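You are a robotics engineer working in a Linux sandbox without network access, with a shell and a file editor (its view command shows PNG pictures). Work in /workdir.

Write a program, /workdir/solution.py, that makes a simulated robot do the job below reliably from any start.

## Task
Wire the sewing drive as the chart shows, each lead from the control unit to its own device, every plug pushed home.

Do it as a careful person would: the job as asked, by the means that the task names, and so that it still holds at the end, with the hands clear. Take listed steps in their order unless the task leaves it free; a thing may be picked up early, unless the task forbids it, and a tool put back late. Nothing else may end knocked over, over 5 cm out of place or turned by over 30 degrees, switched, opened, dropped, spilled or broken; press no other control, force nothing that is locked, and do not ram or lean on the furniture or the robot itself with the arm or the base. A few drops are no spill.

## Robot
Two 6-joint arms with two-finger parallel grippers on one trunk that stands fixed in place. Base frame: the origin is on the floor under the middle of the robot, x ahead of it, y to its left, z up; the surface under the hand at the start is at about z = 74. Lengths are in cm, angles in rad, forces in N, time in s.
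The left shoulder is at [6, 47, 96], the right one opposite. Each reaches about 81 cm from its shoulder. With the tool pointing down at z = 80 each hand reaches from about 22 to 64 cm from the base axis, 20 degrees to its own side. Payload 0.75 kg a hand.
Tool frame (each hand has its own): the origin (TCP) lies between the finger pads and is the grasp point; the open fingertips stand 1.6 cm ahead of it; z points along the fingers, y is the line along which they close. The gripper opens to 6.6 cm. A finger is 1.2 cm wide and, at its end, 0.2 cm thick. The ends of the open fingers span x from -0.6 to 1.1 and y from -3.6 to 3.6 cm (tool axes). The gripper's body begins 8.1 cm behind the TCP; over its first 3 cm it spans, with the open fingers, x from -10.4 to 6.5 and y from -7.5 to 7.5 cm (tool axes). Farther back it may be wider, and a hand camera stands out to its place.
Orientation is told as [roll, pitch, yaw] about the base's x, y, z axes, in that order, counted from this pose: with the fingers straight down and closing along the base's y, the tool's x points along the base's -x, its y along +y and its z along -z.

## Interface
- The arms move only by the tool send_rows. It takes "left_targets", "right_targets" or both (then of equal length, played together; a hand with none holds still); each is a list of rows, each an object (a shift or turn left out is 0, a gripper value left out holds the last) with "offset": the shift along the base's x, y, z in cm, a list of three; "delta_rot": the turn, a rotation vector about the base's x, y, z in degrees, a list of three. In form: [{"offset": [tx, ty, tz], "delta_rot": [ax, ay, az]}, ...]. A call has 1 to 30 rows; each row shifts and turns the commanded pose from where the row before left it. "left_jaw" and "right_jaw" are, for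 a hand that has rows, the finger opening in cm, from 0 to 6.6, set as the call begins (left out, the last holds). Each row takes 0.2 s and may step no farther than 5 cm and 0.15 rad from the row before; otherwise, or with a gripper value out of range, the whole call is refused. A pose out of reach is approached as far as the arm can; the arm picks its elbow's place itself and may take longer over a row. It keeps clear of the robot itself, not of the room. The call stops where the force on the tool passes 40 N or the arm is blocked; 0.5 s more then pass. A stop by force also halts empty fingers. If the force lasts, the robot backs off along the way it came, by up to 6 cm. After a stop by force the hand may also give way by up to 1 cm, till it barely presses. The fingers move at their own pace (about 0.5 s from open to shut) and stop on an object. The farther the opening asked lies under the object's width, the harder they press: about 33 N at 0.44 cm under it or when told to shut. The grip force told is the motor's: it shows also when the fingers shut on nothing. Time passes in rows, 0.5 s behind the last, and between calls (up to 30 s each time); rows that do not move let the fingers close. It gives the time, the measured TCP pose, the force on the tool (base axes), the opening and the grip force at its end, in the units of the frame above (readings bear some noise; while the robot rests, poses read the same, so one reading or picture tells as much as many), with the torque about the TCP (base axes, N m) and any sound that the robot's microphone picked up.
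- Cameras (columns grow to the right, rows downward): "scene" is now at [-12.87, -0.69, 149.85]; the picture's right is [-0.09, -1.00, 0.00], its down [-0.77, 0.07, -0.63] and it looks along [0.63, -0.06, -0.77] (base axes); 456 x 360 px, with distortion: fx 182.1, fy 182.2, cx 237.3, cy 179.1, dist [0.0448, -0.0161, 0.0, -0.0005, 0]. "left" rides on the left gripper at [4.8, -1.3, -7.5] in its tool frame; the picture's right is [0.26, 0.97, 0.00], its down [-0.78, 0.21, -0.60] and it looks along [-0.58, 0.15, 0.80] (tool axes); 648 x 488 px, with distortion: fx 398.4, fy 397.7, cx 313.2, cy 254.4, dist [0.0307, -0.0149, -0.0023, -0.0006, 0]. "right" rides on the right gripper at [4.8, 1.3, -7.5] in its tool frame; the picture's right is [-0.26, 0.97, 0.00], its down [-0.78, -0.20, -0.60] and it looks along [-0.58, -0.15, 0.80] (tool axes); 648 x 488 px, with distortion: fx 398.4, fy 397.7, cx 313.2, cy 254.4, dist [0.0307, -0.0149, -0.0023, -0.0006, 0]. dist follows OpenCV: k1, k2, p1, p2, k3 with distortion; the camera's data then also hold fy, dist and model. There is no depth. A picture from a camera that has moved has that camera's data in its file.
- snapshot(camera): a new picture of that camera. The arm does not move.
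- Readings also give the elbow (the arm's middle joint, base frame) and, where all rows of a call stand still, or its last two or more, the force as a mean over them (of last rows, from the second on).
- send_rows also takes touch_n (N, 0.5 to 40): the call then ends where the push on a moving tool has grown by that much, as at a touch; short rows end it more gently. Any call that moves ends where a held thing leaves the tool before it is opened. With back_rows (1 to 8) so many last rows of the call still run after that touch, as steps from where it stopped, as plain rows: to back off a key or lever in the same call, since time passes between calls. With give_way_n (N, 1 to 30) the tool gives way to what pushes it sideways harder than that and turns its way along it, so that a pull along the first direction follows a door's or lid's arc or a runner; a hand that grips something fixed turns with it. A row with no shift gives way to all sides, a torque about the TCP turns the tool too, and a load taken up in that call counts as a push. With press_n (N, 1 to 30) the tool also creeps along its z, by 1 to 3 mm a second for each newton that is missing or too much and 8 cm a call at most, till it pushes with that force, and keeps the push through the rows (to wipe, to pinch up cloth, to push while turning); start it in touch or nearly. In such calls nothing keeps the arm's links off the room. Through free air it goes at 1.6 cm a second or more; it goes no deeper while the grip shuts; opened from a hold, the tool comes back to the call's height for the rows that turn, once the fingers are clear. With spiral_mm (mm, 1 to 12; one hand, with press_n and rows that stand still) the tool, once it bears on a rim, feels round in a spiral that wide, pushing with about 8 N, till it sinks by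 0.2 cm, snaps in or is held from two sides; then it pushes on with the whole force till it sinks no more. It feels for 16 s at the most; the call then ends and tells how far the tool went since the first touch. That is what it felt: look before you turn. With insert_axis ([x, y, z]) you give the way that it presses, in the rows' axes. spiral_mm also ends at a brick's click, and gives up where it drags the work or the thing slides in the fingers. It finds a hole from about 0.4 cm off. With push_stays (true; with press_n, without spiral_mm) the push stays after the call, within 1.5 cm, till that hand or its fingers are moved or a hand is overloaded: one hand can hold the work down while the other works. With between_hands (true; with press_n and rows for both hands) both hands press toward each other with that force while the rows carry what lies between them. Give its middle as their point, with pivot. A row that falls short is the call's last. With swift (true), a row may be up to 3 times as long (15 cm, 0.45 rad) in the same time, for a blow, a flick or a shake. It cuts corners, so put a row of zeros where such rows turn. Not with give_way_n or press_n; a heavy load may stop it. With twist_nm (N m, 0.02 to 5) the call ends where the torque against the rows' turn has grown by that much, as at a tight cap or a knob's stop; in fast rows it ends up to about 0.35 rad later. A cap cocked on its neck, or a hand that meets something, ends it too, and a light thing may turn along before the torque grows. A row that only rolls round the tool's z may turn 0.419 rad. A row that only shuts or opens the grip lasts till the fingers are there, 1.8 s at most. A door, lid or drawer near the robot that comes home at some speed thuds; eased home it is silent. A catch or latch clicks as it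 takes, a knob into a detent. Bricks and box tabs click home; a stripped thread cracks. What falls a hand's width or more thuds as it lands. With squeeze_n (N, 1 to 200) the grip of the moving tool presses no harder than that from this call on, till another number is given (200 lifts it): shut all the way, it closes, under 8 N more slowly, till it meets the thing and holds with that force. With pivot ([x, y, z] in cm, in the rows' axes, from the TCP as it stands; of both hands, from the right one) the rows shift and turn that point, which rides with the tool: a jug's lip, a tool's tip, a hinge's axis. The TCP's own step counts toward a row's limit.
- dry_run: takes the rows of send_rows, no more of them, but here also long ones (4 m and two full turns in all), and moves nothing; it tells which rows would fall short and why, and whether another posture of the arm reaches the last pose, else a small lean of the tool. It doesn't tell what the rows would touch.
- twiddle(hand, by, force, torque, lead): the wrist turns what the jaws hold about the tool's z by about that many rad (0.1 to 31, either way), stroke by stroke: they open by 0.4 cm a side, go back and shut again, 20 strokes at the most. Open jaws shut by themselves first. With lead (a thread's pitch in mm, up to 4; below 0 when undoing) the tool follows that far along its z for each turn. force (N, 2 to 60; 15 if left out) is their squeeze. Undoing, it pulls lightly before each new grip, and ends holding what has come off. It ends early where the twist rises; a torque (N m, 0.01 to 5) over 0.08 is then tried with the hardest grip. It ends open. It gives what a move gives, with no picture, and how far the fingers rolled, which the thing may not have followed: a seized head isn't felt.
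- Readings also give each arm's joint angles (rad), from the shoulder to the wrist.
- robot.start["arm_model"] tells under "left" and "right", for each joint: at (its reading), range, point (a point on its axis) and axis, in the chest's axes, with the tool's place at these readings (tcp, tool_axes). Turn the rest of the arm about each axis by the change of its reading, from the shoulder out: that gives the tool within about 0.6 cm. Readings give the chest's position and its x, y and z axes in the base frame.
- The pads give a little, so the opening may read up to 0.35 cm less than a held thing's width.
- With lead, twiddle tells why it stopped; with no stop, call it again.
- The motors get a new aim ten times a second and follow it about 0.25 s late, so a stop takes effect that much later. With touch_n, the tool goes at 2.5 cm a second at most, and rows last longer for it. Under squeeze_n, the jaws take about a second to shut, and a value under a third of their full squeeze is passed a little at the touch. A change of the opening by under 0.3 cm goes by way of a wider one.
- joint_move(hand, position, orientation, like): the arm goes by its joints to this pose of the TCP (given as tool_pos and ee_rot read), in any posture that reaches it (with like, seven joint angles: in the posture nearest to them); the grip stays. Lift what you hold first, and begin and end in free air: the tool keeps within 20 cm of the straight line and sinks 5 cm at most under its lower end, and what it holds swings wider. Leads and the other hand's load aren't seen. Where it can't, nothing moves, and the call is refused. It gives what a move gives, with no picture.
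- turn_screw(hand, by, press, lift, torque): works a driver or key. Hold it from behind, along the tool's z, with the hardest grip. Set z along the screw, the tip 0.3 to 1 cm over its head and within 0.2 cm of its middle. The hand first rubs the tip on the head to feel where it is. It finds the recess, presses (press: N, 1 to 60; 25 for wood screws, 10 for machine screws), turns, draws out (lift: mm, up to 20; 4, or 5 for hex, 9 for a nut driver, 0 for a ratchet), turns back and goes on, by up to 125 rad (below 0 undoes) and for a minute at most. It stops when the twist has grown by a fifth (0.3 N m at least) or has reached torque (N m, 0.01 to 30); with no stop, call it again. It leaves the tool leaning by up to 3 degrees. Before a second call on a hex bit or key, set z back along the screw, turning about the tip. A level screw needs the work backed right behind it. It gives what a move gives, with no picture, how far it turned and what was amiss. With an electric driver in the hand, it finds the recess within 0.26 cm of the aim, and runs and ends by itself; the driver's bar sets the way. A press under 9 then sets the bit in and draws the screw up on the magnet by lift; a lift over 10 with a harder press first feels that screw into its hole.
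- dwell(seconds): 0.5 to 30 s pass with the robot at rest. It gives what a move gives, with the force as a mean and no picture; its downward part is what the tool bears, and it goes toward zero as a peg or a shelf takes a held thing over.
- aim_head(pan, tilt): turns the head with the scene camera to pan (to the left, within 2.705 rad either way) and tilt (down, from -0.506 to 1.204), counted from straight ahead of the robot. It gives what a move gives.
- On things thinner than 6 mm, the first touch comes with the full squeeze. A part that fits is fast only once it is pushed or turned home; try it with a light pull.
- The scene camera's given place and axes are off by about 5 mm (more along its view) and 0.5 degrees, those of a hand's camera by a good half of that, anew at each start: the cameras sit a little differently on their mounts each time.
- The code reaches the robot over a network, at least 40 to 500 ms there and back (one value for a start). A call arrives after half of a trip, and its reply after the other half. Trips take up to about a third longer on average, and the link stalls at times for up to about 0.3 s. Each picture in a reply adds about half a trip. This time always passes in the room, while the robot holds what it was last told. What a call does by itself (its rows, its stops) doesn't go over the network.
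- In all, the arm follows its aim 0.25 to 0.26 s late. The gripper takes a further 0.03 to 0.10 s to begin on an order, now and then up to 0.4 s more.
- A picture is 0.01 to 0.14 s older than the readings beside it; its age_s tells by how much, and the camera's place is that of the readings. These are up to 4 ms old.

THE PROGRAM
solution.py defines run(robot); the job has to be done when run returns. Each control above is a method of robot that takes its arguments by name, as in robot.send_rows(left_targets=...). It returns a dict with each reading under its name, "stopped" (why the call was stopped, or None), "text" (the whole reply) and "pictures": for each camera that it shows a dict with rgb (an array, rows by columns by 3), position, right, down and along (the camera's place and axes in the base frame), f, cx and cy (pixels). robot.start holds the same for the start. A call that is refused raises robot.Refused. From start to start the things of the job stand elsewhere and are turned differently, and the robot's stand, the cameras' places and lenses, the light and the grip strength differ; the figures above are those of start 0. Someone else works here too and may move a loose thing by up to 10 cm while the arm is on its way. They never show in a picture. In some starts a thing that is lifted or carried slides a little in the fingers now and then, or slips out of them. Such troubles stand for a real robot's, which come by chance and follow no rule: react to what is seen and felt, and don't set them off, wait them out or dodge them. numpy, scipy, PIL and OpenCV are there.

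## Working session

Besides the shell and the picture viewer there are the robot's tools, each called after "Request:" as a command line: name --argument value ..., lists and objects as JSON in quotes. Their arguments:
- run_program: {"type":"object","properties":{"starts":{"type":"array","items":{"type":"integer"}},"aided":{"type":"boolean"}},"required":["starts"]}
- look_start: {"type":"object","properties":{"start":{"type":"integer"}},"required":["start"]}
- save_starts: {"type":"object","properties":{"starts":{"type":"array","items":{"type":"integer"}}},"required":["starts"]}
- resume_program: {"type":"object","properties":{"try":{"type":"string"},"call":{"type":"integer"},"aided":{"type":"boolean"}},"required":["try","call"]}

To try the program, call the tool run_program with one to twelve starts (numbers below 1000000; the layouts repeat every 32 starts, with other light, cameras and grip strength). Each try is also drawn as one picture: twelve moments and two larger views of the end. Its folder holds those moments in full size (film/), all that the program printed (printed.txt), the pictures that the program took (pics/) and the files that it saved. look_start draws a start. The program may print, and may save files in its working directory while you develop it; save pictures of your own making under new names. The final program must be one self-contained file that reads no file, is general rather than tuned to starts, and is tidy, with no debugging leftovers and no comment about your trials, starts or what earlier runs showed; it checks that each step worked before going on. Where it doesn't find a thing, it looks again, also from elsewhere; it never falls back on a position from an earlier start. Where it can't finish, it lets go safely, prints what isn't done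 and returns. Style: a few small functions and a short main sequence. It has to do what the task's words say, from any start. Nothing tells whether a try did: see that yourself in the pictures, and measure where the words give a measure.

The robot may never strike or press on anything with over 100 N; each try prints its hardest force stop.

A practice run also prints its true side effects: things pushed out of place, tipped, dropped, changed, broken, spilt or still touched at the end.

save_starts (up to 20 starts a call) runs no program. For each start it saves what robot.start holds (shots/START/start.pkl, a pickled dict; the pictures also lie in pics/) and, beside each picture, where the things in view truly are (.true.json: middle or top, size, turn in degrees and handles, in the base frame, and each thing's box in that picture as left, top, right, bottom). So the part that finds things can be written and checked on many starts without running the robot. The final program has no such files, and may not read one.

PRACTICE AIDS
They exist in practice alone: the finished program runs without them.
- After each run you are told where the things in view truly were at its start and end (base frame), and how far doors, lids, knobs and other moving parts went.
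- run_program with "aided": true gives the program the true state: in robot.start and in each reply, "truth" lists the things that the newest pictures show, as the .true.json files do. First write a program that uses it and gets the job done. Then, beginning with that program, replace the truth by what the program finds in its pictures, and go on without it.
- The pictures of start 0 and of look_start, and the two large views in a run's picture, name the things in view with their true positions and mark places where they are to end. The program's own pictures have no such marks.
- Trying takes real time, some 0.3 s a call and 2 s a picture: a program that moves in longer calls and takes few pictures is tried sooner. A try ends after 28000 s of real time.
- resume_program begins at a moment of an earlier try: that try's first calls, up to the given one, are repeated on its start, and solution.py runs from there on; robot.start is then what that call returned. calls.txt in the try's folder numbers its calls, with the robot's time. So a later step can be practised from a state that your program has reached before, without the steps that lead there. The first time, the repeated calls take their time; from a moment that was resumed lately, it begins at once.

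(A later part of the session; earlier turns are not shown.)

```bash
cd /workdir && ls && wc -l src/*.py && cat src/a_base.py src/b_rig.py src/c_view.py
```

```text
__pycache__
dev.py
devrun.py
devtools.py
ed.py
fit0.pkl
fit1.pkl
fit2.pkl
fit4.pkl
grid.py
kin.py
mont.py
mos.py
pics
plot.py
runs
sfm.py
sfm0.pkl
sfm0r.pkl
shots
shots.py
solution.py
src
src_v1
start0
t1.py
t10.py
t11.py
t12.py
t13.py
t14.py
t2.py
t3.py
t4.py
t5.py
t6.py
t7.py
t8.py
t9.py
trk.py
v
   90 src/a_base.py
  100 src/b_rig.py
  166 src/c_view.py
  176 src/ce_plugs.py
  203 src/d_arm.py
  118 src/e_table.py
  194 src/f_plan.py
  377 src/g_work.py
 1424 total
"""Wires the sewing drive as its chart shows.

Places are in cm in the bench frame: the origin lies on the table under the
middle of the control unit's front, x points into that front, y left, z up.
Poses are 4 x 4 matrices.
"""
from collections import namedtuple
from copy import copy
from itertools import combinations, permutations, product

import cv2
import numpy as np
from scipy.optimize import linear_sum_assignment
from scipy.spatial import ConvexHull
from scipy.spatial.transform import Rotation

X, Y, Z = np.eye(3)
DOWN = np.diag([-1.0, 1.0, -1.0])   # the tool's axes with the fingers straight down


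class Trouble(Exception):
    """A step did not work out."""


# ---------------------------------------------------------------- geometry

def turn(vector):
    return cv2.Rodrigues(np.asarray(vector, float))[0]


def turn_of(matrix):
    return Rotation.from_matrix(matrix).as_rotvec()


def unit(v):
    return v / np.maximum(np.linalg.norm(v, axis=-1, keepdims=True), 1e-9)


def wrap(angle):
    return (angle + np.pi) % (2 * np.pi) - np.pi


def ramp(x, low, high):
    return np.clip((x - low) / (high - low), 0, 1)


def pose(place=(0, 0, 0), axes=np.eye(3)):
    T = np.eye(4)
    T[:3, :3], T[:3, 3] = axes, place
    return T


def inverse(T):
    return pose(-T[:3, :3].T @ T[:3, 3], T[:3, :3].T)


def apply(T, points):
    return np.asarray(points, float) @ T[:3, :3].T + T[:3, 3]


def shifted(T, by):
    return pose(T[:3, 3] + by, T[:3, :3])


def nudged(T, step):
    """T shifted by step[:3] and turned about its own place by step[3:]."""
    return pose(T[:3, 3] + step[:3], turn(step[3:]) @ T[:3, :3])


def gap(A, B):
    """The step that takes pose B to pose A."""
    return np.r_[A[:3, 3] - B[:3, 3], turn_of(A[:3, :3] @ B[:3, :3].T)]


def line(start, goal, stride):
    """Poses at most stride apart on the straight way to goal."""
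    step = gap(goal, start)
    count = int(max(np.linalg.norm(step[:3]), 25 * np.linalg.norm(step[3:])) / stride - 0.01) + 1
    return [nudged(start, step * k / count) for k in range(1, count + 1)]


def apart(A, B):
    return np.linalg.norm(A[:3, 3] - B[:3, 3])


def tool_pose(place, yaw=0.0, pitch=0.0, roll=0.0):
    """Fingers down, then leant sideways by roll and ahead by pitch, then turned by yaw."""
    return pose(place, turn(yaw * Z) @ turn(roll * X) @ turn(-pitch * Y) @ DOWN)


# ---------------------------------------------------------------- the drive's parts

SOCKET_Z = 3.2
PLATE = (1.405, 1.11)   # half width and height of a socket's plate
HOLES = {"jack": (0.36,), "flat": (0.76, 0.28), "square": (0.65, 0.445), "barrel": (0.315,)}
Box = namedtuple("Box", "y half_width height dark")
Circuit = namedtuple("Circuit", "name kind unit_y device")
CONTROL_UNIT = Box(0.0, 11.35, 7.43, True)
CIRCUITS = [   # in the order of the chart's rows
    Circuit("pedal", "jack", 8.4, Box(37.0, 4.1, 6.37, True)),
    Circuit("motor", "flat", 4.2, Box(22.5, 4.9, 6.3, False)),
    Circuit("panel", "square", 0.0, Box(-20.0, 4.6, 6.35, False)),
    Circuit("needle", "jack", -4.2, Box(-30.5, 2.68, 6.3, False)),
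    Circuit("lamp", "barrel", -8.4, Box(-39.5, 2.8, 6.33, True)),
]
BOXES = [CONTROL_UNIT] + [c.device for c in CIRCUITS]
BOX_DEPTH = 5.0
CHART = pose((7.7, -4.57, 0.6), turn(np.radians(30) * Y))
CHART_ROWS = 23.5 - 3.735 * np.arange(5)
CHART_PLUGS = (7.15, -5.35)
TABLE_EDGE_X = -28.0


def outline(y, z, half_y, half_z, bright_outside, slack, sides="lrtb", step=0.35, trim=0.15):
    """Points on a rectangle in the plane x = 0; a row is place, tangent, bright side, slack."""
    rows = []
    for side in sides:
        out = {"l": Y, "r": -Y, "t": Z, "b": -Z}[side]
        along, reach, half = (Z, half_y, half_z) if side in "lr" else (Y, half_z, half_y)
        for s in np.linspace(trim - half, half - trim, max(2, int(2 * half / step))):
            place = y * Y + z * Z + reach * out + s * along
            rows.append(np.r_[place, along, out if bright_outside else -out, slack])
    return rows


def socket_edges(y, kind, dark_box):
    rows = outline(y, SOCKET_Z, *PLATE, not dark_box, 0.01 if dark_box else 0.02)
    hole = HOLES[kind]
    if len(hole) == 2:
        return rows + outline(y, SOCKET_Z, *hole, True, 0.01, step=0.2, trim=0.1)
    spokes = [turn(a * X) @ Y for a in np.arange(12) * np.pi / 6]
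    return rows + [np.r_[y * Y + SOCKET_Z * Z + hole[0] * s, np.cross(X, s), s, 0.01] for s in spokes]


def chart_edges():
    rows = outline(13.88, 16.0, 5.45, 9.7, True, 0.03, "lb", 0.7, 0.7)
    rows += outline(0.05, 15.0, 21.0, 15.0, False, 0.05, "lr", 1.5, 0.7)
    for v in CHART_ROWS:
        rows += outline(13.88, v + 1.85, 5.45, 0.85, True, 0.03, "r", 0.6)
        rows += outline(-12.9, v, 6.35, 1.57, True, 0.03, "tbr", 1.0, 0.7)
        rows += outline(0.9, v, 5.0, 0.37, True, 0.04, "b", 0.7, 0.7)
        for u in CHART_PLUGS:
            rows += outline(u, v, 1.25, 0.85, True, 0.04, "tb", 0.6, 0.35)
    rows, axes = np.array(rows), CHART[:3, :3].T
    return list(np.c_[apply(CHART, rows[:, :3]), rows[:, 3:6] @ axes, rows[:, 6:9] @ axes, rows[:, 9]])


def bench_edges():
    rows = chart_edges()
    for c in CIRCUITS:
        rows += socket_edges(c.unit_y, c.kind, True) + socket_edges(c.device.y, c.kind, c.device.dark)
    for b in BOXES:
        foot = 0.2 if b.dark else 0.31
        rows += outline(b.y, (b.height + foot) / 2, b.half_width, (b.height - foot) / 2, b.dark, 0.06, "lrb", 0.6, 0.4)
        rows += outline(b.y, b.height / 2, b.half_width, b.height / 2 - 0.12, True, 0.1, "t", 0.8, 0.4)
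    return np.array(rows)


BENCH_EDGES = bench_edges()

# One finger as convex parts in the tool frame, y counted outward from its pad.
FINGER = [
    np.array([(-0.62, 0, 1.65), (0.62, 0, 1.65), (-0.62, 0.25, 1.65), (0.62, 0.25, 1.65),
              (-1.25, 0, -3), (-1.25, 2.0, -3), (1.8, 0, -3), (1.8, 2.0, -3),
              (-1.8, 0, -7), (-1.8, 3, -7), (2.0, 0.2, -5.5), (2.0, 2.3, -5.5)]),
    np.array([(1.9 + 0.95 * np.cos(a), y, -4.9 + 0.95 * np.sin(a))
              for a in np.arange(12) * np.pi / 6 for y in (0.5, 2.5)]
             + [(2, 0.9, -6.6), (1, 3.2, -6.6), (2, 3.2, -6.6)]),
]


def block(low, high, step=1.2):
    """Points on the faces of a box."""
    points = np.array(list(product(*[np.linspace(a, b, int((b - a) / step) + 2) for a, b in zip(low, high)])))
    return points[((points == low) | (points == high)).any(1)]


# The rest of the hand in the tool frame: its rail, its camera, the housing opposite that, and the wrist.
HAND = np.concatenate([block((-2.5, -7.5, -11), (3, 7.5, -8.1)), block((3, -3, -12), (7, 3, -7)),
                       block((-10.4, -2.2, -14.5), (-2.5, 2.2, -9)), block((-3, -3, -21), (3, 3, -11), 2.5)])
FINGER_POINTS = np.concatenate([s * FINGER[0][:4] + (1 - s) * FINGER[0][[4, 6, 5, 7]] for s in np.linspace(0.2, 0.8, 4)]
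                               + FINGER)
# What stands on the bench, each as its lowest and highest corner: the boxes, the treadle, the motor,
# the sensor's knob, the lamp's neck and head, and the leaning chart in steps.
FIXTURES = [((0, b.y - b.half_width, 0), (BOX_DEPTH + 0.5, b.y + b.half_width, b.height + 0.1)) for b in BOXES] + [
    ((0, 32.5, 0), (24, 41.5, 7)), ((5, 14, 0), (16, 32, 11.5)), ((0.4, -32.6, 0), (4.6, -28.4, 9.6)),
    ((1.6, -40.4, 0), (3.4, -38.6, 24)), ((4, -43, 14), (20, -31, 26)),
] + [((7.3 + 0.577 * z, -26, z), (40, 17, z + 4)) for z in range(0, 28, 4)]


# ---------------------------------------------------------------- pictures

def slopes_of(image):
    return np.stack([cv2.Sobel(image, -1, 1, 0), cv2.Sobel(image, -1, 0, 1)], -1) / 8


class View:
    """A hand camera's picture with the camera's pose and the part that the fingers hide."""

    def __init__(self, picture, camera, mount, opening, margin=4):
        self.rgb, self.camera, self.mount, self.opening = picture["rgb"], camera, mount, opening
        self.f = picture["f"]
        self.focal = np.array([self.f, picture.get("fy", self.f)])
        self.centre = np.array([picture["cx"], picture["cy"]])
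        self.dist = picture.get("dist", np.zeros(5))
        self.hidden = np.zeros(self.rgb.shape[:2], np.float32)
        for side in (1, -1):
            for part in FINGER:
                self.hide(apply(inverse(mount), (part + opening / 2 * Y) * [1, side, 1]), margin)
        grey = cv2.cvtColor(self.rgb, cv2.COLOR_RGB2GRAY).astype(np.float32)
        sharp, level = cv2.GaussianBlur(grey, (0, 0), 0.9), cv2.GaussianBlur(grey, (0, 0), 2.5) + 25
        self.slopes = np.dstack([slopes_of(sharp), level])

    def pixels(self, seen):
        """Pixels of points given in the camera's frame."""
        flat = np.clip(seen[..., :2] / np.maximum(seen[..., 2:], 0.3), -1.6, 1.6)
        x, y = flat[..., 0], flat[..., 1]
        k1, k2, p1, p2, k3 = self.dist
        r2 = np.minimum(x * x + y * y, 1.5)
        grow = 1 + r2 * (k1 + r2 * (k2 + r2 * k3))
        bent = np.stack([x * grow + 2 * p1 * x * y + p2 * (r2 + 2 * x * x),
                         y * grow + p1 * (r2 + 2 * y * y) + 2 * p2 * x * y], -1)
        return bent * self.focal + self.centre

    def hide(self, corners, margin):
        """Marks as hidden the convex body with these corners (camera frame)."""
        points = np.concatenate([(s * corners[:, None] + (1 - s) * corners).reshape(-1, 3) for s in (0, 0.2, 0.5)])
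        points = points[(points[:, 2] > 0.8) & (np.abs(points[:, :2]).max(1) < 1.6 * points[:, 2])]
        if len(points):
            hull = cv2.convexHull(self.pixels(points).round().astype(np.int32))
            cv2.fillConvexPoly(self.hidden, hull, 1)
            cv2.polylines(self.hidden, [hull], True, 1, 2 * margin)

    @staticmethod
    def sample(image, pixels, outside=0):
        grid = pixels.astype(np.float32).reshape(len(pixels), -1, 2)
        values = cv2.remap(image, grid, None, cv2.INTER_LINEAR, borderValue=(outside,) * 4)
        return values.reshape(pixels.shape[:-1] + image.shape[2:])

    def project(self, points, camera=None):
        """The pixels at which these places of the bench appear, and whether they are in sight."""
        seen = apply(inverse(self.camera if camera is None else camera), points)
        pixels = np.where(seen[..., 2:] > 2, self.pixels(seen), -9)
        return pixels, self.sample(self.hidden, pixels, 1) < 0.01

    def edges_in_picture(self, edges, camera):
        """Each edge point in the camera's frame, its pixel, and the picture's normal there."""
        axes = camera[:3, :3]
        seen = apply(inverse(camera), edges[:, :3])
        at = self.pixels(seen)
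        normal = unit(self.pixels(seen + 0.02 * edges[:, 3:6] @ axes) - at)[:, ::-1] * [1, -1]
        side = ((self.pixels(seen + 0.02 * edges[:, 6:9] @ axes) - at) * normal).sum(1)
        return seen, at, normal * np.sign(side)[:, None]


def fit_edges(view, camera, edges_from, slopes, expected, stiffness, gates):
    """Moves the camera's pose till a model's edges lie on the picture's.

    slopes holds the x and y slopes of an image and the level that they are measured against.
    The pose is drawn toward the expected one. Returns the pose, the information that the
    picture gives on it, and how well each edge point was matched.
    """
    for gate in gates:
        edges = edges_from(camera)
        if len(edges) < 8:
            return camera, np.zeros((6, 6)), np.zeros(1)
        seen, at, normal = view.edges_in_picture(edges, camera)
        offsets = np.arange(-2 * gate - 2, 2 * gate + 2.1, 0.5)
        probes = at[:, None] + offsets[:, None] * normal[:, None]
        gx, gy, level = np.moveaxis(view.sample(slopes, probes), -1, 0)
        across, along = gx * normal[:, :1] + gy * normal[:, 1:], gx * normal[:, 1:] - gy * normal[:, :1]
        strength = np.sqrt(np.clip((across / (level + 1e-3) - 0.006) / 0.04, 0, 1))
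        strength *= (np.abs(along) < 0.5 * across) & (view.sample(view.hidden, probes, 1) < 0.5)
        strength = strength[:, 1:-1] * (across[:, 1:-1] >= across[:, :-2]) * (across[:, 1:-1] > across[:, 2:])
        i, j = np.arange(len(at)), (strength * np.exp(-0.5 * (offsets[1:-1] / gate) ** 2)).argmax(1)
        before, top, after = across[i, j], across[i, j + 1], across[i, j + 2]
        off = offsets[j + 1] + 0.25 * np.clip((after - before) / np.maximum(2 * top - before - after, 1e-6), -1, 1)

        axes, depth = camera[:3, :3], seen[:, 2:]
        pull = view.f / depth * np.c_[normal, -(normal * seen[:, :2] / depth).sum(1)] @ axes.T
        J = np.c_[-pull, np.cross(pull, seen @ axes.T)]
        slack = np.hypot(0.4, edges[:, 9] * view.f / depth[:, 0])
        step, astray = np.zeros(6), gap(camera, expected)
        for _ in range(4):
            trust = strength[i, j] / (1 + ((off - J @ step) / np.maximum(gate / 2, slack)) ** 2) ** 2
            weight = trust / (2 * np.maximum(slack, gate / 3)) ** 2
            information = J.T @ (J * weight[:, None])
            step = np.linalg.solve(information + stiffness, J.T @ (weight * off) - stiffness @ astray)
        camera = nudged(camera, step)
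    return camera, information, strength[i, j] * np.exp(-0.5 * ((off - J @ step) / (slack + 0.3)) ** 2)


def behind_boxes(points, eye):
    ray = eye - points + 1e-9
    hidden = np.zeros(points.shape[:-1], bool)
    for b in BOXES:
        near = (np.array([0, b.y - b.half_width - 0.3, 0]) - points) / ray
        far = (np.array([BOX_DEPTH + 0.5, b.y + b.half_width + 0.3, b.height + 0.4]) - points) / ray
        hidden |= np.minimum(near, far).max(-1) < np.maximum(near, far).min(-1)
    return hidden & (points[..., 0] > 1)


def bench_in_view(view, camera):
    edges = BENCH_EDGES[view.project(BENCH_EDGES[:, :3], camera)[1]]
    return edges[~behind_boxes(edges[:, :3], camera[:3, 3])]


def search_bench(view, cameras, reach):
    """Tries these camera poses, each swung by up to reach pixels; returns the best matches."""
    gx, gy, level = np.moveaxis(view.slopes, -1, 0)
    strength = np.sqrt(np.clip((np.hypot(gx, gy) / level - 0.008) / 0.05, 0, 1)) * (1 - view.hidden)
    direction, k, layers = np.arctan2(gy, gx), reach // 4, []
    for angle in np.arange(16) * np.pi / 8:
        layer = cv2.dilate(strength * (np.cos(direction - angle) > 0.93), np.ones((5, 5), np.uint8))
        layer = cv2.GaussianBlur(layer, (0, 0), 2)[::4, ::4]
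        layers.append(np.pad(layer - cv2.blur(layer, (15, 15)), k + 1))
    windows = np.lib.stride_tricks.sliding_window_view(np.array(layers), (2 * k + 1, 2 * k + 1), axis=(1, 2))
    found = []
    for camera in cameras:
        edges = BENCH_EDGES[~behind_boxes(BENCH_EDGES[:, :3], camera[:3, 3])]
        seen, at, normal = view.edges_in_picture(edges, camera)
        inside = (seen[:, 2] > 2) & (at > 0).all(1) & (at < np.array(view.hidden.shape[::-1]) - 4).all(1)
        if inside.sum() < 20:
            continue
        layer = np.round(np.arctan2(normal[inside, 1], normal[inside, 0]) * 8 / np.pi).astype(int) % 16
        column, row = np.round(at[inside] / 4).astype(int).T + 1
        score = windows[layer, row, column].sum(0)
        middle = np.median(at[inside], axis=0) - view.centre
        swing = 4 * (np.array(np.unravel_index(score.argmax(), score.shape))[::-1] - k)
        rays = unit(np.array([[*(middle + swing), view.f], [*middle, view.f]]))
        found.append((score.max(), camera @ pose(axes=turn(np.cross(*rays)))))
    return [camera for _, camera in sorted(found, key=lambda f: -f[0])[:5]]


def locate_camera(view, spread):
    """The camera's true pose from the drive and chart in its picture, or None.

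    spread is the covariance of the pose that the view was given.
    """
    shift, swing = np.sqrt(np.diag(spread)[:3]), np.sqrt(np.diag(spread)[3:].max())
    starts = [view.camera]
    if shift.max() > 0.15 or swing > 0.008:
        steps = [np.arange(-round(s / 2), round(s / 2) + 1) * 4.0 for s in shift[:2]]
        rolls = np.arange(-round(swing * 40), round(swing * 40) + 1) * 0.06
        depths = (-1, 0, 1) if 0.4 < shift.max() < 3 else (0,)
        trials = [shifted(view.camera, (x, y, 0)) @ pose(d * Z, turn(roll * Z))
                  for x in steps[0] for y in steps[1] for d in depths for roll in rolls]
        starts += search_bench(view, trials, int(np.clip(1500 * swing + 40 * shift.max(), 24, 96)))
    stiffness = np.linalg.inv(4 * spread + np.diag([0.1] * 3 + [0.004] * 3) ** 2)
    fits = [fit_edges(view, start, lambda c: bench_in_view(view, c), view.slopes, view.camera, stiffness,
                      (8, 6, 4, 3, 2, 1.5, 1.2, 1.2)) for start in starts]
    camera, information, match = max(fits, key=lambda fit: fit[2].sum())
    enough = 150 if shift.max() > 3 else 30 if len(starts) > 1 else 13
    return (camera, information) if match.sum() > enough and match.mean() > 0.5 else None
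```

```bash
cd /workdir && cat src/ce_plugs.py src/d_arm.py
```

```text
# ---------------------------------------------------------------- plugs

COLOURS = ("yellow", "red", "green", "blue", "white")
# A plug's frame lies in the middle of its body, x toward its tip.
BODY_END = 1.5
Shape = namedtuple("Shape", "half_width half_height tip round body")
Plug = namedtuple("Plug", "colour pose score")


def rod(*rings, sides=8):
    """Corners of a body along x; each ring is its place and its half width across the flats."""
    angles = (np.arange(sides) + 0.5) * 2 * np.pi / sides
    return np.array([(x, r * np.cos(a), r * np.sin(a)) for x, flats in rings
                     for r in [flats / np.cos(np.pi / sides)] for a in angles])


def rounded_block(half, radius):
    corners = np.array(list(product((-1, 1), repeat=3))) * (np.array(half) - radius)
    bulges = radius * unit(np.array([d for d in product((-1.0, 0.0, 1.0), repeat=3) if any(d)]))
    points = (corners[:, None] + bulges).reshape(-1, 3)
    return points[ConvexHull(points).vertices]


ROUND_BODY = rod((-1.49, 0.7), (-1.45, 0.74), (1.45, 0.74), (1.49, 0.7))
FLAT_BODY = rounded_block((1.495, 0.993, 0.7), 0.2)
BOOT = rod((-BODY_END, 0.425), (-2.47, 0.285), sides=16)
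SHAPES = {"jack": Shape(0.75, 0.75, 3.0, True, ROUND_BODY), "barrel": Shape(0.75, 0.75, 0.95, True, ROUND_BODY),
          "flat": Shape(1.0, 0.7, 0.9, False, FLAT_BODY), "square": Shape(1.0, 0.7, 1.3, False, FLAT_BODY)}

CELL = 0.15
TABLE_CORNER = np.array([TABLE_EDGE_X - 6, -75.0])
TABLE_GRID = np.dstack([*np.meshgrid(np.arange(TABLE_CORNER[0], 6, CELL), np.arange(TABLE_CORNER[1], 75, CELL),
                                     indexing="ij")])
TABLE_GRID = np.dstack([TABLE_GRID, np.full(TABLE_GRID.shape[:2], 0.6)])


def wood_colour(view):
    """The table's colour in this picture, or None where too little of it shows."""
    grid = TABLE_GRID[::6, ::6]
    pixels, shown = view.project(grid)
    colours = view.sample(view.rgb, pixels)[shown & (grid[..., 0] < -1)].astype(float)
    red, green, blue = colours.T
    colours = colours[(red > 1.1 * green) & (red < 1.6 * green) & (blue > 0.4 * green) & (blue < 0.85 * green)]
    return np.median(colours, axis=0) if len(colours) > 100 else None


def colour_shares(rgb, wood):
    """How surely each pixel has each lead's colour, judged against the table's colour."""
    red, green, blue = np.moveaxis((cv2.GaussianBlur(rgb.astype(np.float32), (0, 0), 0.8) + 3) / np.float32(wood + 3), -1, 0)
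    u, v = np.log(red / green), np.log(blue / green)
    lit = ramp(np.maximum(np.maximum(red, green), 0.7 * blue), 0.22, 0.32)
    return {"yellow": lit * ramp(-v, 0.22, 0.42) * ramp(np.abs(u + 0.04), 0.3, 0.2),
            "red": lit * ramp(u, 0.16, 0.34),
            "green": lit * ramp(-u - 0.66 * v, 0.18, 0.34) * ramp(-u, 0.2, 0.35),
            "blue": lit * ramp(v, 0.52, 0.66),
            "white": ramp(v, 0.17, 0.28) * ramp(v, 0.62, 0.52) * ramp(np.abs(u + 0.66 * v), 0.2, 0.12)
            * ramp(blue, 0.9, 1.2)}


def shadow(corners, eye):
    """The outline that a convex body covers on the table's grid, seen from eye."""
    flat = eye[:2] + (corners[:, :2] - eye[:2]) * (eye[2] - TABLE_GRID[0, 0, 2]) / (eye[2] - corners[:, 2:])
    return cv2.convexHull(flat.astype(np.float32))[:, 0]


def plug_template(shape, lying, eye, half=26):
    """Weights round a plug that lies like this: positive on it, negative next to it."""
    def mask(corners):
        image = np.zeros((2 * half + 1, 2 * half + 1), np.uint8)
        outline_ = (shadow(apply(lying, corners), eye) - lying[:2, 3]) / CELL + half
        return cv2.fillConvexPoly(image, np.round(16 * outline_[:, ::-1]).astype(np.int32), 1, shift=4)
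    body, boot = mask(shape.body * 0.95), mask(BOOT * [1, 0.8, 0.8])
    cable = mask(rod((-2.4, 0.3), (-3.4, 0.6)))
    ring = cv2.dilate(body | boot, cv2.getStructuringElement(cv2.MORPH_ELLIPSE, (7, 7)))
    weights = np.where(body, 1, np.where(boot, 2, -1.0 * ring * (1 - cable))).astype(np.float32)
    return weights / np.abs(weights).sum()


def match_plug(signal, cell, shape, eye, reach=10, half=26):
    """The best way for a plug to lie near this cell of the table's grid, and its score."""
    patch = cv2.getRectSubPix(signal, (2 * (reach + half) + 1,) * 2, (float(cell[1]), float(cell[0])))
    postures = [(0, shape.half_height, 0)] + ([] if shape.round else [(np.pi / 2, shape.half_width, 0.06)])
    best = (-1, None)
    for (roll, height, doubt), yaw in product(postures, np.arange(36) * np.pi / 18):
        lying = pose(TABLE_GRID[cell] * [1, 1, 0] + height * Z, turn(yaw * Z) @ turn(roll * X))
        scores = cv2.matchTemplate(patch, plug_template(shape, lying, eye, half), cv2.TM_CCORR) - doubt
        if scores.max() > best[0]:
            off = CELL * (np.array(np.unravel_index(scores.argmax(), scores.shape)) - reach)
            best = (scores.max(), shifted(lying, (*off, 0)))
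    return best


def detect_plugs(share, known, colour, shape, eye):
    """Plugs in one colour's share of the table's grid."""
    signal = ((2 * share - 1) * known).astype(np.float32)
    thickness = cv2.distanceTransform(cv2.morphologyEx((signal > 0).astype(np.uint8), cv2.MORPH_CLOSE, np.ones((2, 2))),
                                      cv2.DIST_L2, 5) * CELL
    thickness[thickness > 2] = 0
    plugs = []
    for _ in range(6):
        cell = np.unravel_index(thickness.argmax(), thickness.shape)
        if thickness[cell] < 0.5:
            break
        score, lying = match_plug(signal, cell, shape, eye)
        cv2.circle(thickness, (int(cell[1]), int(cell[0])), 7, 0, -1)
        if score > 0.45 and all(np.linalg.norm(lying[:3, 3] - p.pose[:3, 3]) > 1.3 for p in plugs):
            plugs.append(Plug(colour, lying, score))
            covered = np.round((shadow(apply(lying, shape.body), eye) - TABLE_CORNER) / CELL).astype(np.int32)[:, ::-1]
            cv2.fillConvexPoly(thickness, covered, 0)
            cv2.fillConvexPoly(signal, covered, 0)
    return plugs


def silhouette(corners, eye):
    """Edge points round a convex body as seen from eye."""
    ahead = unit(corners.mean(0) - eye)
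    across = unit(np.cross(ahead, np.eye(3)[np.abs(ahead).argmin()]))
    rays = corners - eye
    flat = np.c_[rays @ across, rays @ np.cross(ahead, across)] / (rays @ ahead)[:, None]
    rim = corners[cv2.convexHull(np.float32(1000 * flat), returnPoints=False)[:, 0]]
    sides = np.roll(rim, 1, axis=0) - rim
    counts = (np.linalg.norm(sides, axis=1) / 0.1).astype(int)
    side = np.repeat(np.arange(len(rim)), counts)
    share = (np.arange(len(side)) - (np.cumsum(counts) - counts)[side] + 0.5) / counts[side]
    places = rim[side] + share[:, None] * sides[side]
    return np.c_[places, unit(sides[side]), unit(corners.mean(0) - places), np.full(len(side), 0.01)]


def behind(planes, points, eye):
    """Whether the ray from eye to each point meets the convex body with these faces."""
    start, speed = planes[:, :3] @ eye + planes[:, 3], (points - eye) @ planes[:, :3].T
    meets = -start / np.where(np.abs(speed) < 1e-9, 1e-9, speed)
    return np.where(speed < 0, meets, 0).max(1) < np.minimum(np.where(speed >= 0, meets, 9).min(1), 0.995)


def plug_edges(view, shape, camera):
    """A plug's outline in its own frame, less what the fingers hide."""
    eye = camera[:3, 3]
    body, boot = silhouette(shape.body, eye), silhouette(BOOT, eye)
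    body = body[~behind(BOOT_FACES, eye + 2 * (body[:, :3] - eye), eye)]
    boot = boot[~behind(ConvexHull(1.05 * shape.body).equations, eye + 2 * (boot[:, :3] - eye), eye) & (np.abs(boot[:, 3]) > 0.5)]
    edges = np.r_[body, boot]
    in_tool = view.mount @ inverse(camera)
    for side, faces in product((1, -1), FINGER_FACES):
        points = apply(in_tool, np.r_[[eye], edges[:, :3]]) * [1, side, 1] - (view.opening / 2 + 0.08) * Y
        edges = edges[~behind(faces, points[1:], points[0])]
    return edges


BOOT_FACES = ConvexHull(rod((-BODY_END, 0.5), (-4, 0.4))).equations
FINGER_FACES = [ConvexHull(part).equations for part in FINGER]


def fit_plug(view, colour, shape, expected, spread, tries=((0,) * 6,)):
    """The plug's pose on the bench from its outline, with the share of that outline that was seen.

    spread tells how far the pose may be off and tries where else to start, both in the plug's axes.
    """
    inward = slopes_of(cv2.GaussianBlur(view.shares[colour], (0, 0), 2))
    contrast = np.sqrt((slopes_of(cv2.GaussianBlur(view.rgb.astype(np.float32), (0, 0), 0.9)) ** 2).sum((2, 3)))
    steepness = np.hypot(inward[..., 0], inward[..., 1])
    slopes = np.dstack([inward * (contrast * ramp(steepness, 0.03, 0.08) / (steepness + 1e-6))[..., None], view.slopes[..., 2]])
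    camera = inverse(expected) @ view.camera
    lever = np.eye(6)
    lever[:3, 3:] = np.cross(np.eye(3), camera[:3, 3]).T
    stiffness = np.linalg.inv(lever @ np.diag(np.square(spread)) @ lever.T)
    bare = copy(view)
    bare.hidden = np.zeros_like(view.hidden)
    pixel = view.f / np.linalg.norm(camera[:3, 3])
    gates = [max(1.2, pixel * g) for g in (0.3, 0.2, 0.14, 0.1, 0.06, 0.04, 0.03, 0.03)]
    fits = [fit_edges(bare, inverse(nudged(np.eye(4), np.array(start, float))) @ camera, lambda c: plug_edges(view, shape, c),
                      slopes, camera, stiffness, gates) for start in tries]
    camera, _, match = max(fits, key=lambda fit: fit[2].sum() * fit[2].mean())
    return Plug(colour, view.camera @ inverse(camera), match.mean())


# ---------------------------------------------------------------- arms

ALONG_FOREARM = np.array([[0, 0, -1], [0, 1, 0], [1, 0, 0]], float)   # wrist axes in the tool frame
# Expected errors: the six joints' zeros, the arm's base on the bench, the camera on the hand.
ERROR_SIZES = np.array([0.03, 0.01, 0.01, 0.06, 0.04, 0.06] + [3, 8, 0.4, 0.008, 0.008, 0.03]
                       + [0.25, 0.25, 0.45, 0.005, 0.005, 0.005])
JOINT_RANGES = np.array([[-3.0, 0.1, 0.55, -2.2, 0.2, -3.04], [3.0, 2.0, 2.7, 2.2, 2.18, 3.04]])
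# How far each joint's command has to swing before a joint that turns back moves again.
DEAD_BANDS = np.array([0.005, 0.029, 0.013, 0.005, 0.009, 0.005])
JOINT_STIFFNESS = np.array([10000, 17500, 17500, 3500, 5500, 2000])   # N cm / rad
BENCH_GUESS = np.array([50.0, -2.0, 74.0])   # in the robot's frame; only aims the first look
OPEN = 6.6


def camera_of(picture):
    axes = np.array([picture["right"], picture["down"], picture["along"]], float).T
    return pose(picture["position"], Rotation.from_matrix(axes).as_matrix())


class Arm:
    """One arm, calibrated against the bench from its own pictures as it works.

    Its joints are: waist, rise of the upper arm, bend of the elbow and the wrist's roll, bend and twist.
    """

    def __init__(self, robot, name):
        self.robot, self.name, self.side = robot, name, 1 if name == "left" else -1
        model = robot.start["arm_model"][name]
        shoulder, elbow, wrist = np.array(model["point"])[[1, 3, 5]]
        self.shoulder = shoulder + robot.start["chest position"]
        self.upper, self.fore, self.hand = np.linalg.norm([elbow - shoulder, wrist - elbow, model["tcp"] - wrist], axis=1)
        self.read(robot.start)
        self.command = self.forward(self.q)
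        self.plain_mount = inverse(self.command) @ camera_of(robot.start["pictures"][name])
        self.bench_guess = BENCH_GUESS.copy()
        self.errors, self.spread = np.zeros(18), np.diag(ERROR_SIZES ** 2)
        self.sightings = []
        self.wanted, self.way, self.lead = self.q, np.zeros(6), np.zeros(6)
        self.wood, self.snapped = None, False

    def forward(self, q, with_axes=False):
        """The tool's pose in the robot's frame as the robot itself reckons it."""
        waist = turn(q[0] * Z)
        elbow = self.shoulder + self.upper * (waist @ turn(-q[1] * Y))[:, 0]
        forearm = waist @ turn((q[2] - q[1]) * Y)
        wrist = elbow + self.fore * forearm[:, 0]
        rolled = forearm @ turn(q[3] * X)
        hand = rolled @ turn(q[4] * Y) @ turn(q[5] * X)
        T = pose(wrist + self.hand * hand[:, 0], hand @ ALONG_FOREARM.T)
        if not with_axes:
            return T
        return (T, np.array([self.shoulder, self.shoulder, elbow, wrist, wrist, wrist]),
                np.array([Z, -waist[:, 1], waist[:, 1], forearm[:, 0], rolled[:, 1], hand[:, 0]]))

    def backward(self, T):
        """The joints for a pose in the robot's frame, or for a stack of poses."""
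        x, y, z = np.moveaxis(T[..., :3, 3] - self.hand * T[..., :3, 2] - self.shoulder, -1, 0)
        cosine = (x * x + y * y + z * z - self.upper ** 2 - self.fore ** 2) / (2 * self.upper * self.fore)
        waist, bend = np.arctan2(y, x), np.arccos(np.clip(cosine, -1, 1))
        rise = np.arctan2(z, np.hypot(x, y)) + np.arctan2(self.fore * np.sin(bend), self.upper + self.fore * np.cos(bend))
        along = np.stack([np.cos(waist), np.sin(waist), np.tan(rise - bend)], -1) * np.cos(rise - bend)[..., None]
        across = np.stack([-np.sin(waist), np.cos(waist), 0 * waist], -1)
        W = np.stack([along, across, np.cross(along, across)], -2) @ T[..., :3, :3] @ ALONG_FOREARM
        return np.stack([waist, rise, bend, np.arctan2(W[..., 1, 0], -W[..., 2, 0]),
                         np.arccos(np.clip(W[..., 0, 0], -1, 1)), np.arctan2(W[..., 0, 1], W[..., 0, 2])], -1)

    def base(self):
        """The robot's frame in the bench frame, as this arm's pictures have it."""
        return nudged(pose(self.shoulder - self.bench_guess), self.errors[6:12]) @ pose(-self.shoulder)

    def mount(self):
        return self.plain_mount @ nudged(np.eye(4), self.errors[12:])

    def tool(self, q=None):
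        return self.base() @ self.forward((self.q if q is None else q) + self.errors[:6])

    def joints_for(self, T):
        q = self.backward(inverse(self.base()) @ T) - self.errors[:6]
        q[..., 5] = wrap(q[..., 5])
        return q

    def room(self, T):
        """How far, in rad, the joints stay from their limits at this pose."""
        q = self.joints_for(T)
        return np.minimum(q - JOINT_RANGES[0], JOINT_RANGES[1] - q).min(-1)

    def camera_model(self, q):
        """The camera's pose at these joints, and how each of the errors moves it."""
        base = self.base()
        T, points, axes = self.forward(q + self.errors[:6], True)
        camera = base @ T @ self.mount()
        points, axes = apply(base, points), axes @ base[:3, :3].T
        J = np.zeros((6, 18))
        J[:, :6] = np.c_[np.cross(axes, camera[:3, 3] - points), axes].T
        J[:, 6:12] = np.eye(6)
        J[:3, 9:12] = np.cross(np.eye(3), camera[:3, 3] - points[0]).T
        J[:3, 12:15] = J[3:, 15:] = camera[:3, :3]
        return camera, J

    def calibrate(self):
        """Fits the errors to all sightings of the bench; those near the present posture count most."""
        for round_ in range(4):
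            A, b = np.diag(ERROR_SIZES ** -2.0), -self.errors / ERROR_SIZES ** 2
            for q, seen, information in self.sightings:
                camera, J = self.camera_model(q)
                far = min(np.linalg.norm((q - self.q) * [2, 2, 1, 0.5, 0.5, 0.5]), 1.5)
                noise = np.diag([0.015 + 0.04 * far] * 3 + [0.001 + 0.001 * far] * 3) ** 2
                W, miss = np.linalg.solve(np.eye(6) + information @ noise, information), gap(seen, camera)
                if round_ > 1:
                    W = W / (1 + miss @ W @ miss / 12)
                A, b = A + J.T @ W @ J, b + J.T @ W @ miss
            self.errors = self.errors + np.linalg.solve(A, b)
        self.spread = np.linalg.inv(A)

    def read(self, reply):
        axes = Rotation.from_euler("xyz", reply[self.name + "_ee_rot"]).as_matrix() @ DOWN
        self.q = self.backward(pose(reply[self.name + "_tool_pos"], axes))
        self.opening = reply[self.name + "_width"]
        self.force = np.array(reply[self.name + "_wrist_force"], float)
        self.reply = reply

    def holds(self):
        return self.opening > 0.2 and self.reply[self.name + "_grip_force"] > 5

    def look(self):
        """Takes a picture; what it shows of the bench improves the calibration."""
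        picture = self.robot.snapshot(camera=self.name)["pictures"][self.name]
        self.q = self.backward(camera_of(picture) @ inverse(self.plain_mount))
        camera, J = self.camera_model(self.q)
        view = View(picture, camera, self.mount(), self.opening, 4 if len(self.sightings) > 4 else 10)
        sighting = locate_camera(view, J @ self.spread @ J.T)
        if sighting:
            self.sightings.append((self.q, *sighting))
            self.calibrate()
            view.camera = self.camera_model(self.q)[0]
        view.located = sighting is not None
        wood = wood_colour(view)
        self.wood = self.wood if wood is None else wood
        view.shares = None if self.wood is None else colour_shares(view.rgb, self.wood)
        return view

    def send(self, commands, opening=None):
        """Plays these commanded poses as rows; returns why the robot stopped short, if it did."""
        rows, jaw = [], {} if opening is None else {self.name + "_jaw": float(opening)}
        for T in commands:
            step, self.command = gap(T, self.command), T
            parts = int(max(np.linalg.norm(step[:3]) / 4.9, np.linalg.norm(step[3:]) / 0.145)) + 1
            rows += [{"offset": (step[:3] / parts).tolist(), "delta_rot": np.degrees(step[3:] / parts).tolist()}] * parts
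        for first in range(0, len(rows), 30):
            self.read(self.robot.send_rows(**{self.name + "_targets": rows[first:first + 30]}, **jaw))
            self.snapped |= "snap" in self.reply["text"]
            stopped = self.reply["stopped"] or ("out of reach" in self.reply["text"] and "out of reach")
            if stopped:
                self.command, self.way, self.lead = self.forward(self.q), np.zeros(6), np.zeros(6)
                return stopped
        return None

    def grip(self, opening):
        self.send([self.command] * 3, opening)

    def follow(self, path, learning=1.0, opening=None):
        """Moves the tool through these poses; each joint's command leads it by its friction."""
        commands, q = [], self.q if learning == 1 else self.wanted
        for T in path:
            self.wanted = self.joints_for(T)
            moving = np.abs(self.wanted - q) > 0.002
            way = np.where(moving, np.sign(self.wanted - q), self.way)
            self.lead, self.way = self.lead + (way - self.way) * DEAD_BANDS / 2, way
            q = np.where(moving, self.wanted, q)
            commands.append(self.forward(self.wanted + self.lead))
        stopped = self.send(commands, opening)
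        if stopped or apart(self.tool(), path[-1]) > 3.5:
            raise Trouble(f"the {self.name} arm fell short: {stopped or 'something holds it back'}")
        self.lead = self.lead + learning * np.clip(wrap(self.wanted - self.q), -0.03, 0.03)

    def go(self, goal, stride=1.5):
        self.follow(line(self.tool(), goal, stride))

    def glide(self, start, goal, stride):
        """Moves along a line in short steps, making up for the error after each."""
        for T in line(start, goal, stride):
            self.follow([T], learning=0.45)

    def swing(self, start, goal, stride):
        """Poses from start to goal with the joints turning evenly and the height changing evenly."""
        first, last = self.joints_for(start), self.joints_for(goal)
        count = int(max(np.linalg.norm(goal[:3, 3] - start[:3, 3]), 25 * np.abs(last - first).max()) / stride) + 1
        shares = np.arange(1, count + 1) / count
        poses = [self.tool(first + s * (last - first)) for s in shares]
        return [shifted(T, (s * goal[2, 3] + (1 - s) * start[2, 3] - T[2, 3]) * Z) for s, T in zip(shares, poses)]

    def push(self, goal, force):
        """Aims at goal and bears on along the bench's x with about this force; the joints are not alike in stiffness."""
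        q = self.joints_for(goal)
        T, points, axes = self.forward(q, True)
        torques = np.cross(axes, apply(T, (0, 0, 1.3)) - points) @ self.base()[0, :3] * force
        return self.send([self.forward(q + self.lead + torques / JOINT_STIFFNESS)])

    def relax(self):
        self.lead, self.way = self.lead - self.way * DEAD_BANDS / 2, np.zeros(6)
        self.send([self.forward(self.q + self.lead)])
```

```bash
cd /workdir && cat src/e_table.py
```

```text
# ---------------------------------------------------------------- what lies on the table

class Lead:
    """A lead, the sockets that it belongs in (by their y), and those in which its plugs are home."""

    def __init__(self, colour, circuit):
        self.colour, self.circuit, self.shape = colour, circuit, SHAPES[circuit.kind]
        self.home = set()

    def empty_sockets(self):
        return [y for y in (self.circuit.unit_y, self.circuit.device.y) if y not in self.home]

    def place_name(self, y):
        return f"{self.circuit.name} socket of the " + ("control unit" if y == self.circuit.unit_y else "device")


def home_pose(y, roll=0.0):
    return pose((-BODY_END, y, SOCKET_Z), turn(roll * X))


def upright(plug):
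    """The frame at a plug with its x along the plug and its z straight up."""
    return pose(plug[:3, 3], turn(np.arctan2(plug[1, 0], plug[0, 0]) * Z))


def on_its_side(plug, shape):
    return not shape.round and abs(plug[2, 1]) > 0.7


def whole(shape):
    """Corners of a plug's parts: its body, its boot and its tip."""
    return [shape.body, BOOT, rod((BODY_END, 0.35), (BODY_END + shape.tip, 0.35))]


def cells_of(points):
    return np.round((points[..., :2] - TABLE_CORNER) / CELL).astype(np.int32)[..., ::-1]


def covered(image, frames, along, across, step=CELL):
    """The marked area of a map in two strips, on either side of the x axis of a frame or of a stack of them."""
    xs, ys = np.arange(*along, step), np.arange(*across, step)
    xs, ys = [grid.ravel() for grid in np.meshgrid(xs, np.r_[ys, -ys])]
    points = np.swapaxes(frames[..., [0, 1, 3]] @ np.array([xs, ys, np.ones_like(xs)]), -1, -2)
    values = View.sample(image, cells_of(points).reshape(-1, len(xs), 2))
    return values.sum(1).reshape(frames.shape[:-2]) * step ** 2


class Table:
    """The loose plugs and the cables on the table, as the newest pictures have them."""

    def __init__(self, leads):
        self.leads = leads
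        self.cables = {colour: np.zeros(TABLE_GRID.shape[:2], bool) for colour in COLOURS}
        self.plugs = []
        self.disturb()

    def disturb(self):
        """From now on, nothing counts as freshly seen."""
        self.fresh, self.seen = [], np.zeros(TABLE_GRID.shape[:2], np.float32)

    def is_fresh(self, plug):
        return any(plug is p for p in self.fresh)

    def forget(self, plug):
        self.plugs = [p for p in self.plugs if p is not plug]

    def loose(self, lead):
        return [p for p in self.plugs if p.colour == lead.colour]

    def shows_cable(self, lead, place):
        return (np.linalg.norm(TABLE_GRID[self.cables[lead.colour]][:, :2] - place, axis=1) < 10).sum() > 20

    def update(self, view):
        eye, camera = view.camera[:3, 3], inverse(view.camera)
        for lead in self.leads.values():
            for y in lead.home:
                view.hide(apply(camera @ home_pose(y), np.r_[lead.shape.body, BOOT]), 3)
        rays = eye - TABLE_GRID
        pixels, known = view.project(TABLE_GRID)
        known &= (TABLE_GRID[..., 0] < -0.4) & (np.hypot(rays[..., 0], rays[..., 1]) < 1.5 * rays[..., 2])
        shares = {colour: view.sample(view.shares[colour], pixels) for colour in COLOURS}
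        shares["white"] *= (TABLE_GRID[..., 0] > TABLE_EDGE_X + 0.8) & (np.abs(TABLE_GRID[..., 1]) < 60)
        anything = np.max(list(shares.values()), axis=0)
        for colour, lead in self.leads.items():
            share = shares[colour]
            if lead.empty_sockets():
                found = detect_plugs(share, known & (anything < share + 0.5), colour, lead.shape, eye)
                self.merge(lead, found, known)
                for plug, part in product(found, (1.08 * lead.shape.body, BOOT)):
                    cv2.fillConvexPoly(share, cells_of(shadow(apply(plug.pose, part), eye)), 0)
            self.cables[colour][known] = share[known] > 0.6
        self.seen[known] = 1

    def merge(self, lead, found, known):
        """Takes a picture's plugs of one lead in place of those that it should have shown."""
        def in_sight(plug):
            columns, rows = cells_of(apply(plug.pose, 1.3 * lead.shape.body)).T
            return known[np.clip(rows, 0, len(known) - 1), np.clip(columns, 0, known.shape[1] - 1)].all()

        old = [p for p in self.loose(lead)
               if not in_sight(p) or (self.is_fresh(p) and any(apart(p.pose, f.pose) < 1.5 for f in found))]
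        self.fresh += found
        kept = []
        for plug in sorted(found + old, key=lambda p: -p.score - 0.25 * self.is_fresh(p)):
            if all(apart(plug.pose, p.pose) > 1.5 for p in kept):
                kept.append(plug)
        self.plugs = [p for p in self.plugs if p.colour != lead.colour] + kept[:len(lead.empty_sockets())]

    def crowd(self, but):
        """Maps of the cables and of the loose plugs other than this one."""
        cables = np.any(list(self.cables.values()), axis=0).astype(np.float32)
        plugs = np.zeros_like(cables)
        for plug in self.plugs:
            for part in whole(self.leads[plug.colour].shape) if plug is not but else ():
                cv2.fillConvexPoly(plugs, cv2.convexHull(cells_of(apply(plug.pose, part))), 1)
        return cables, plugs
```

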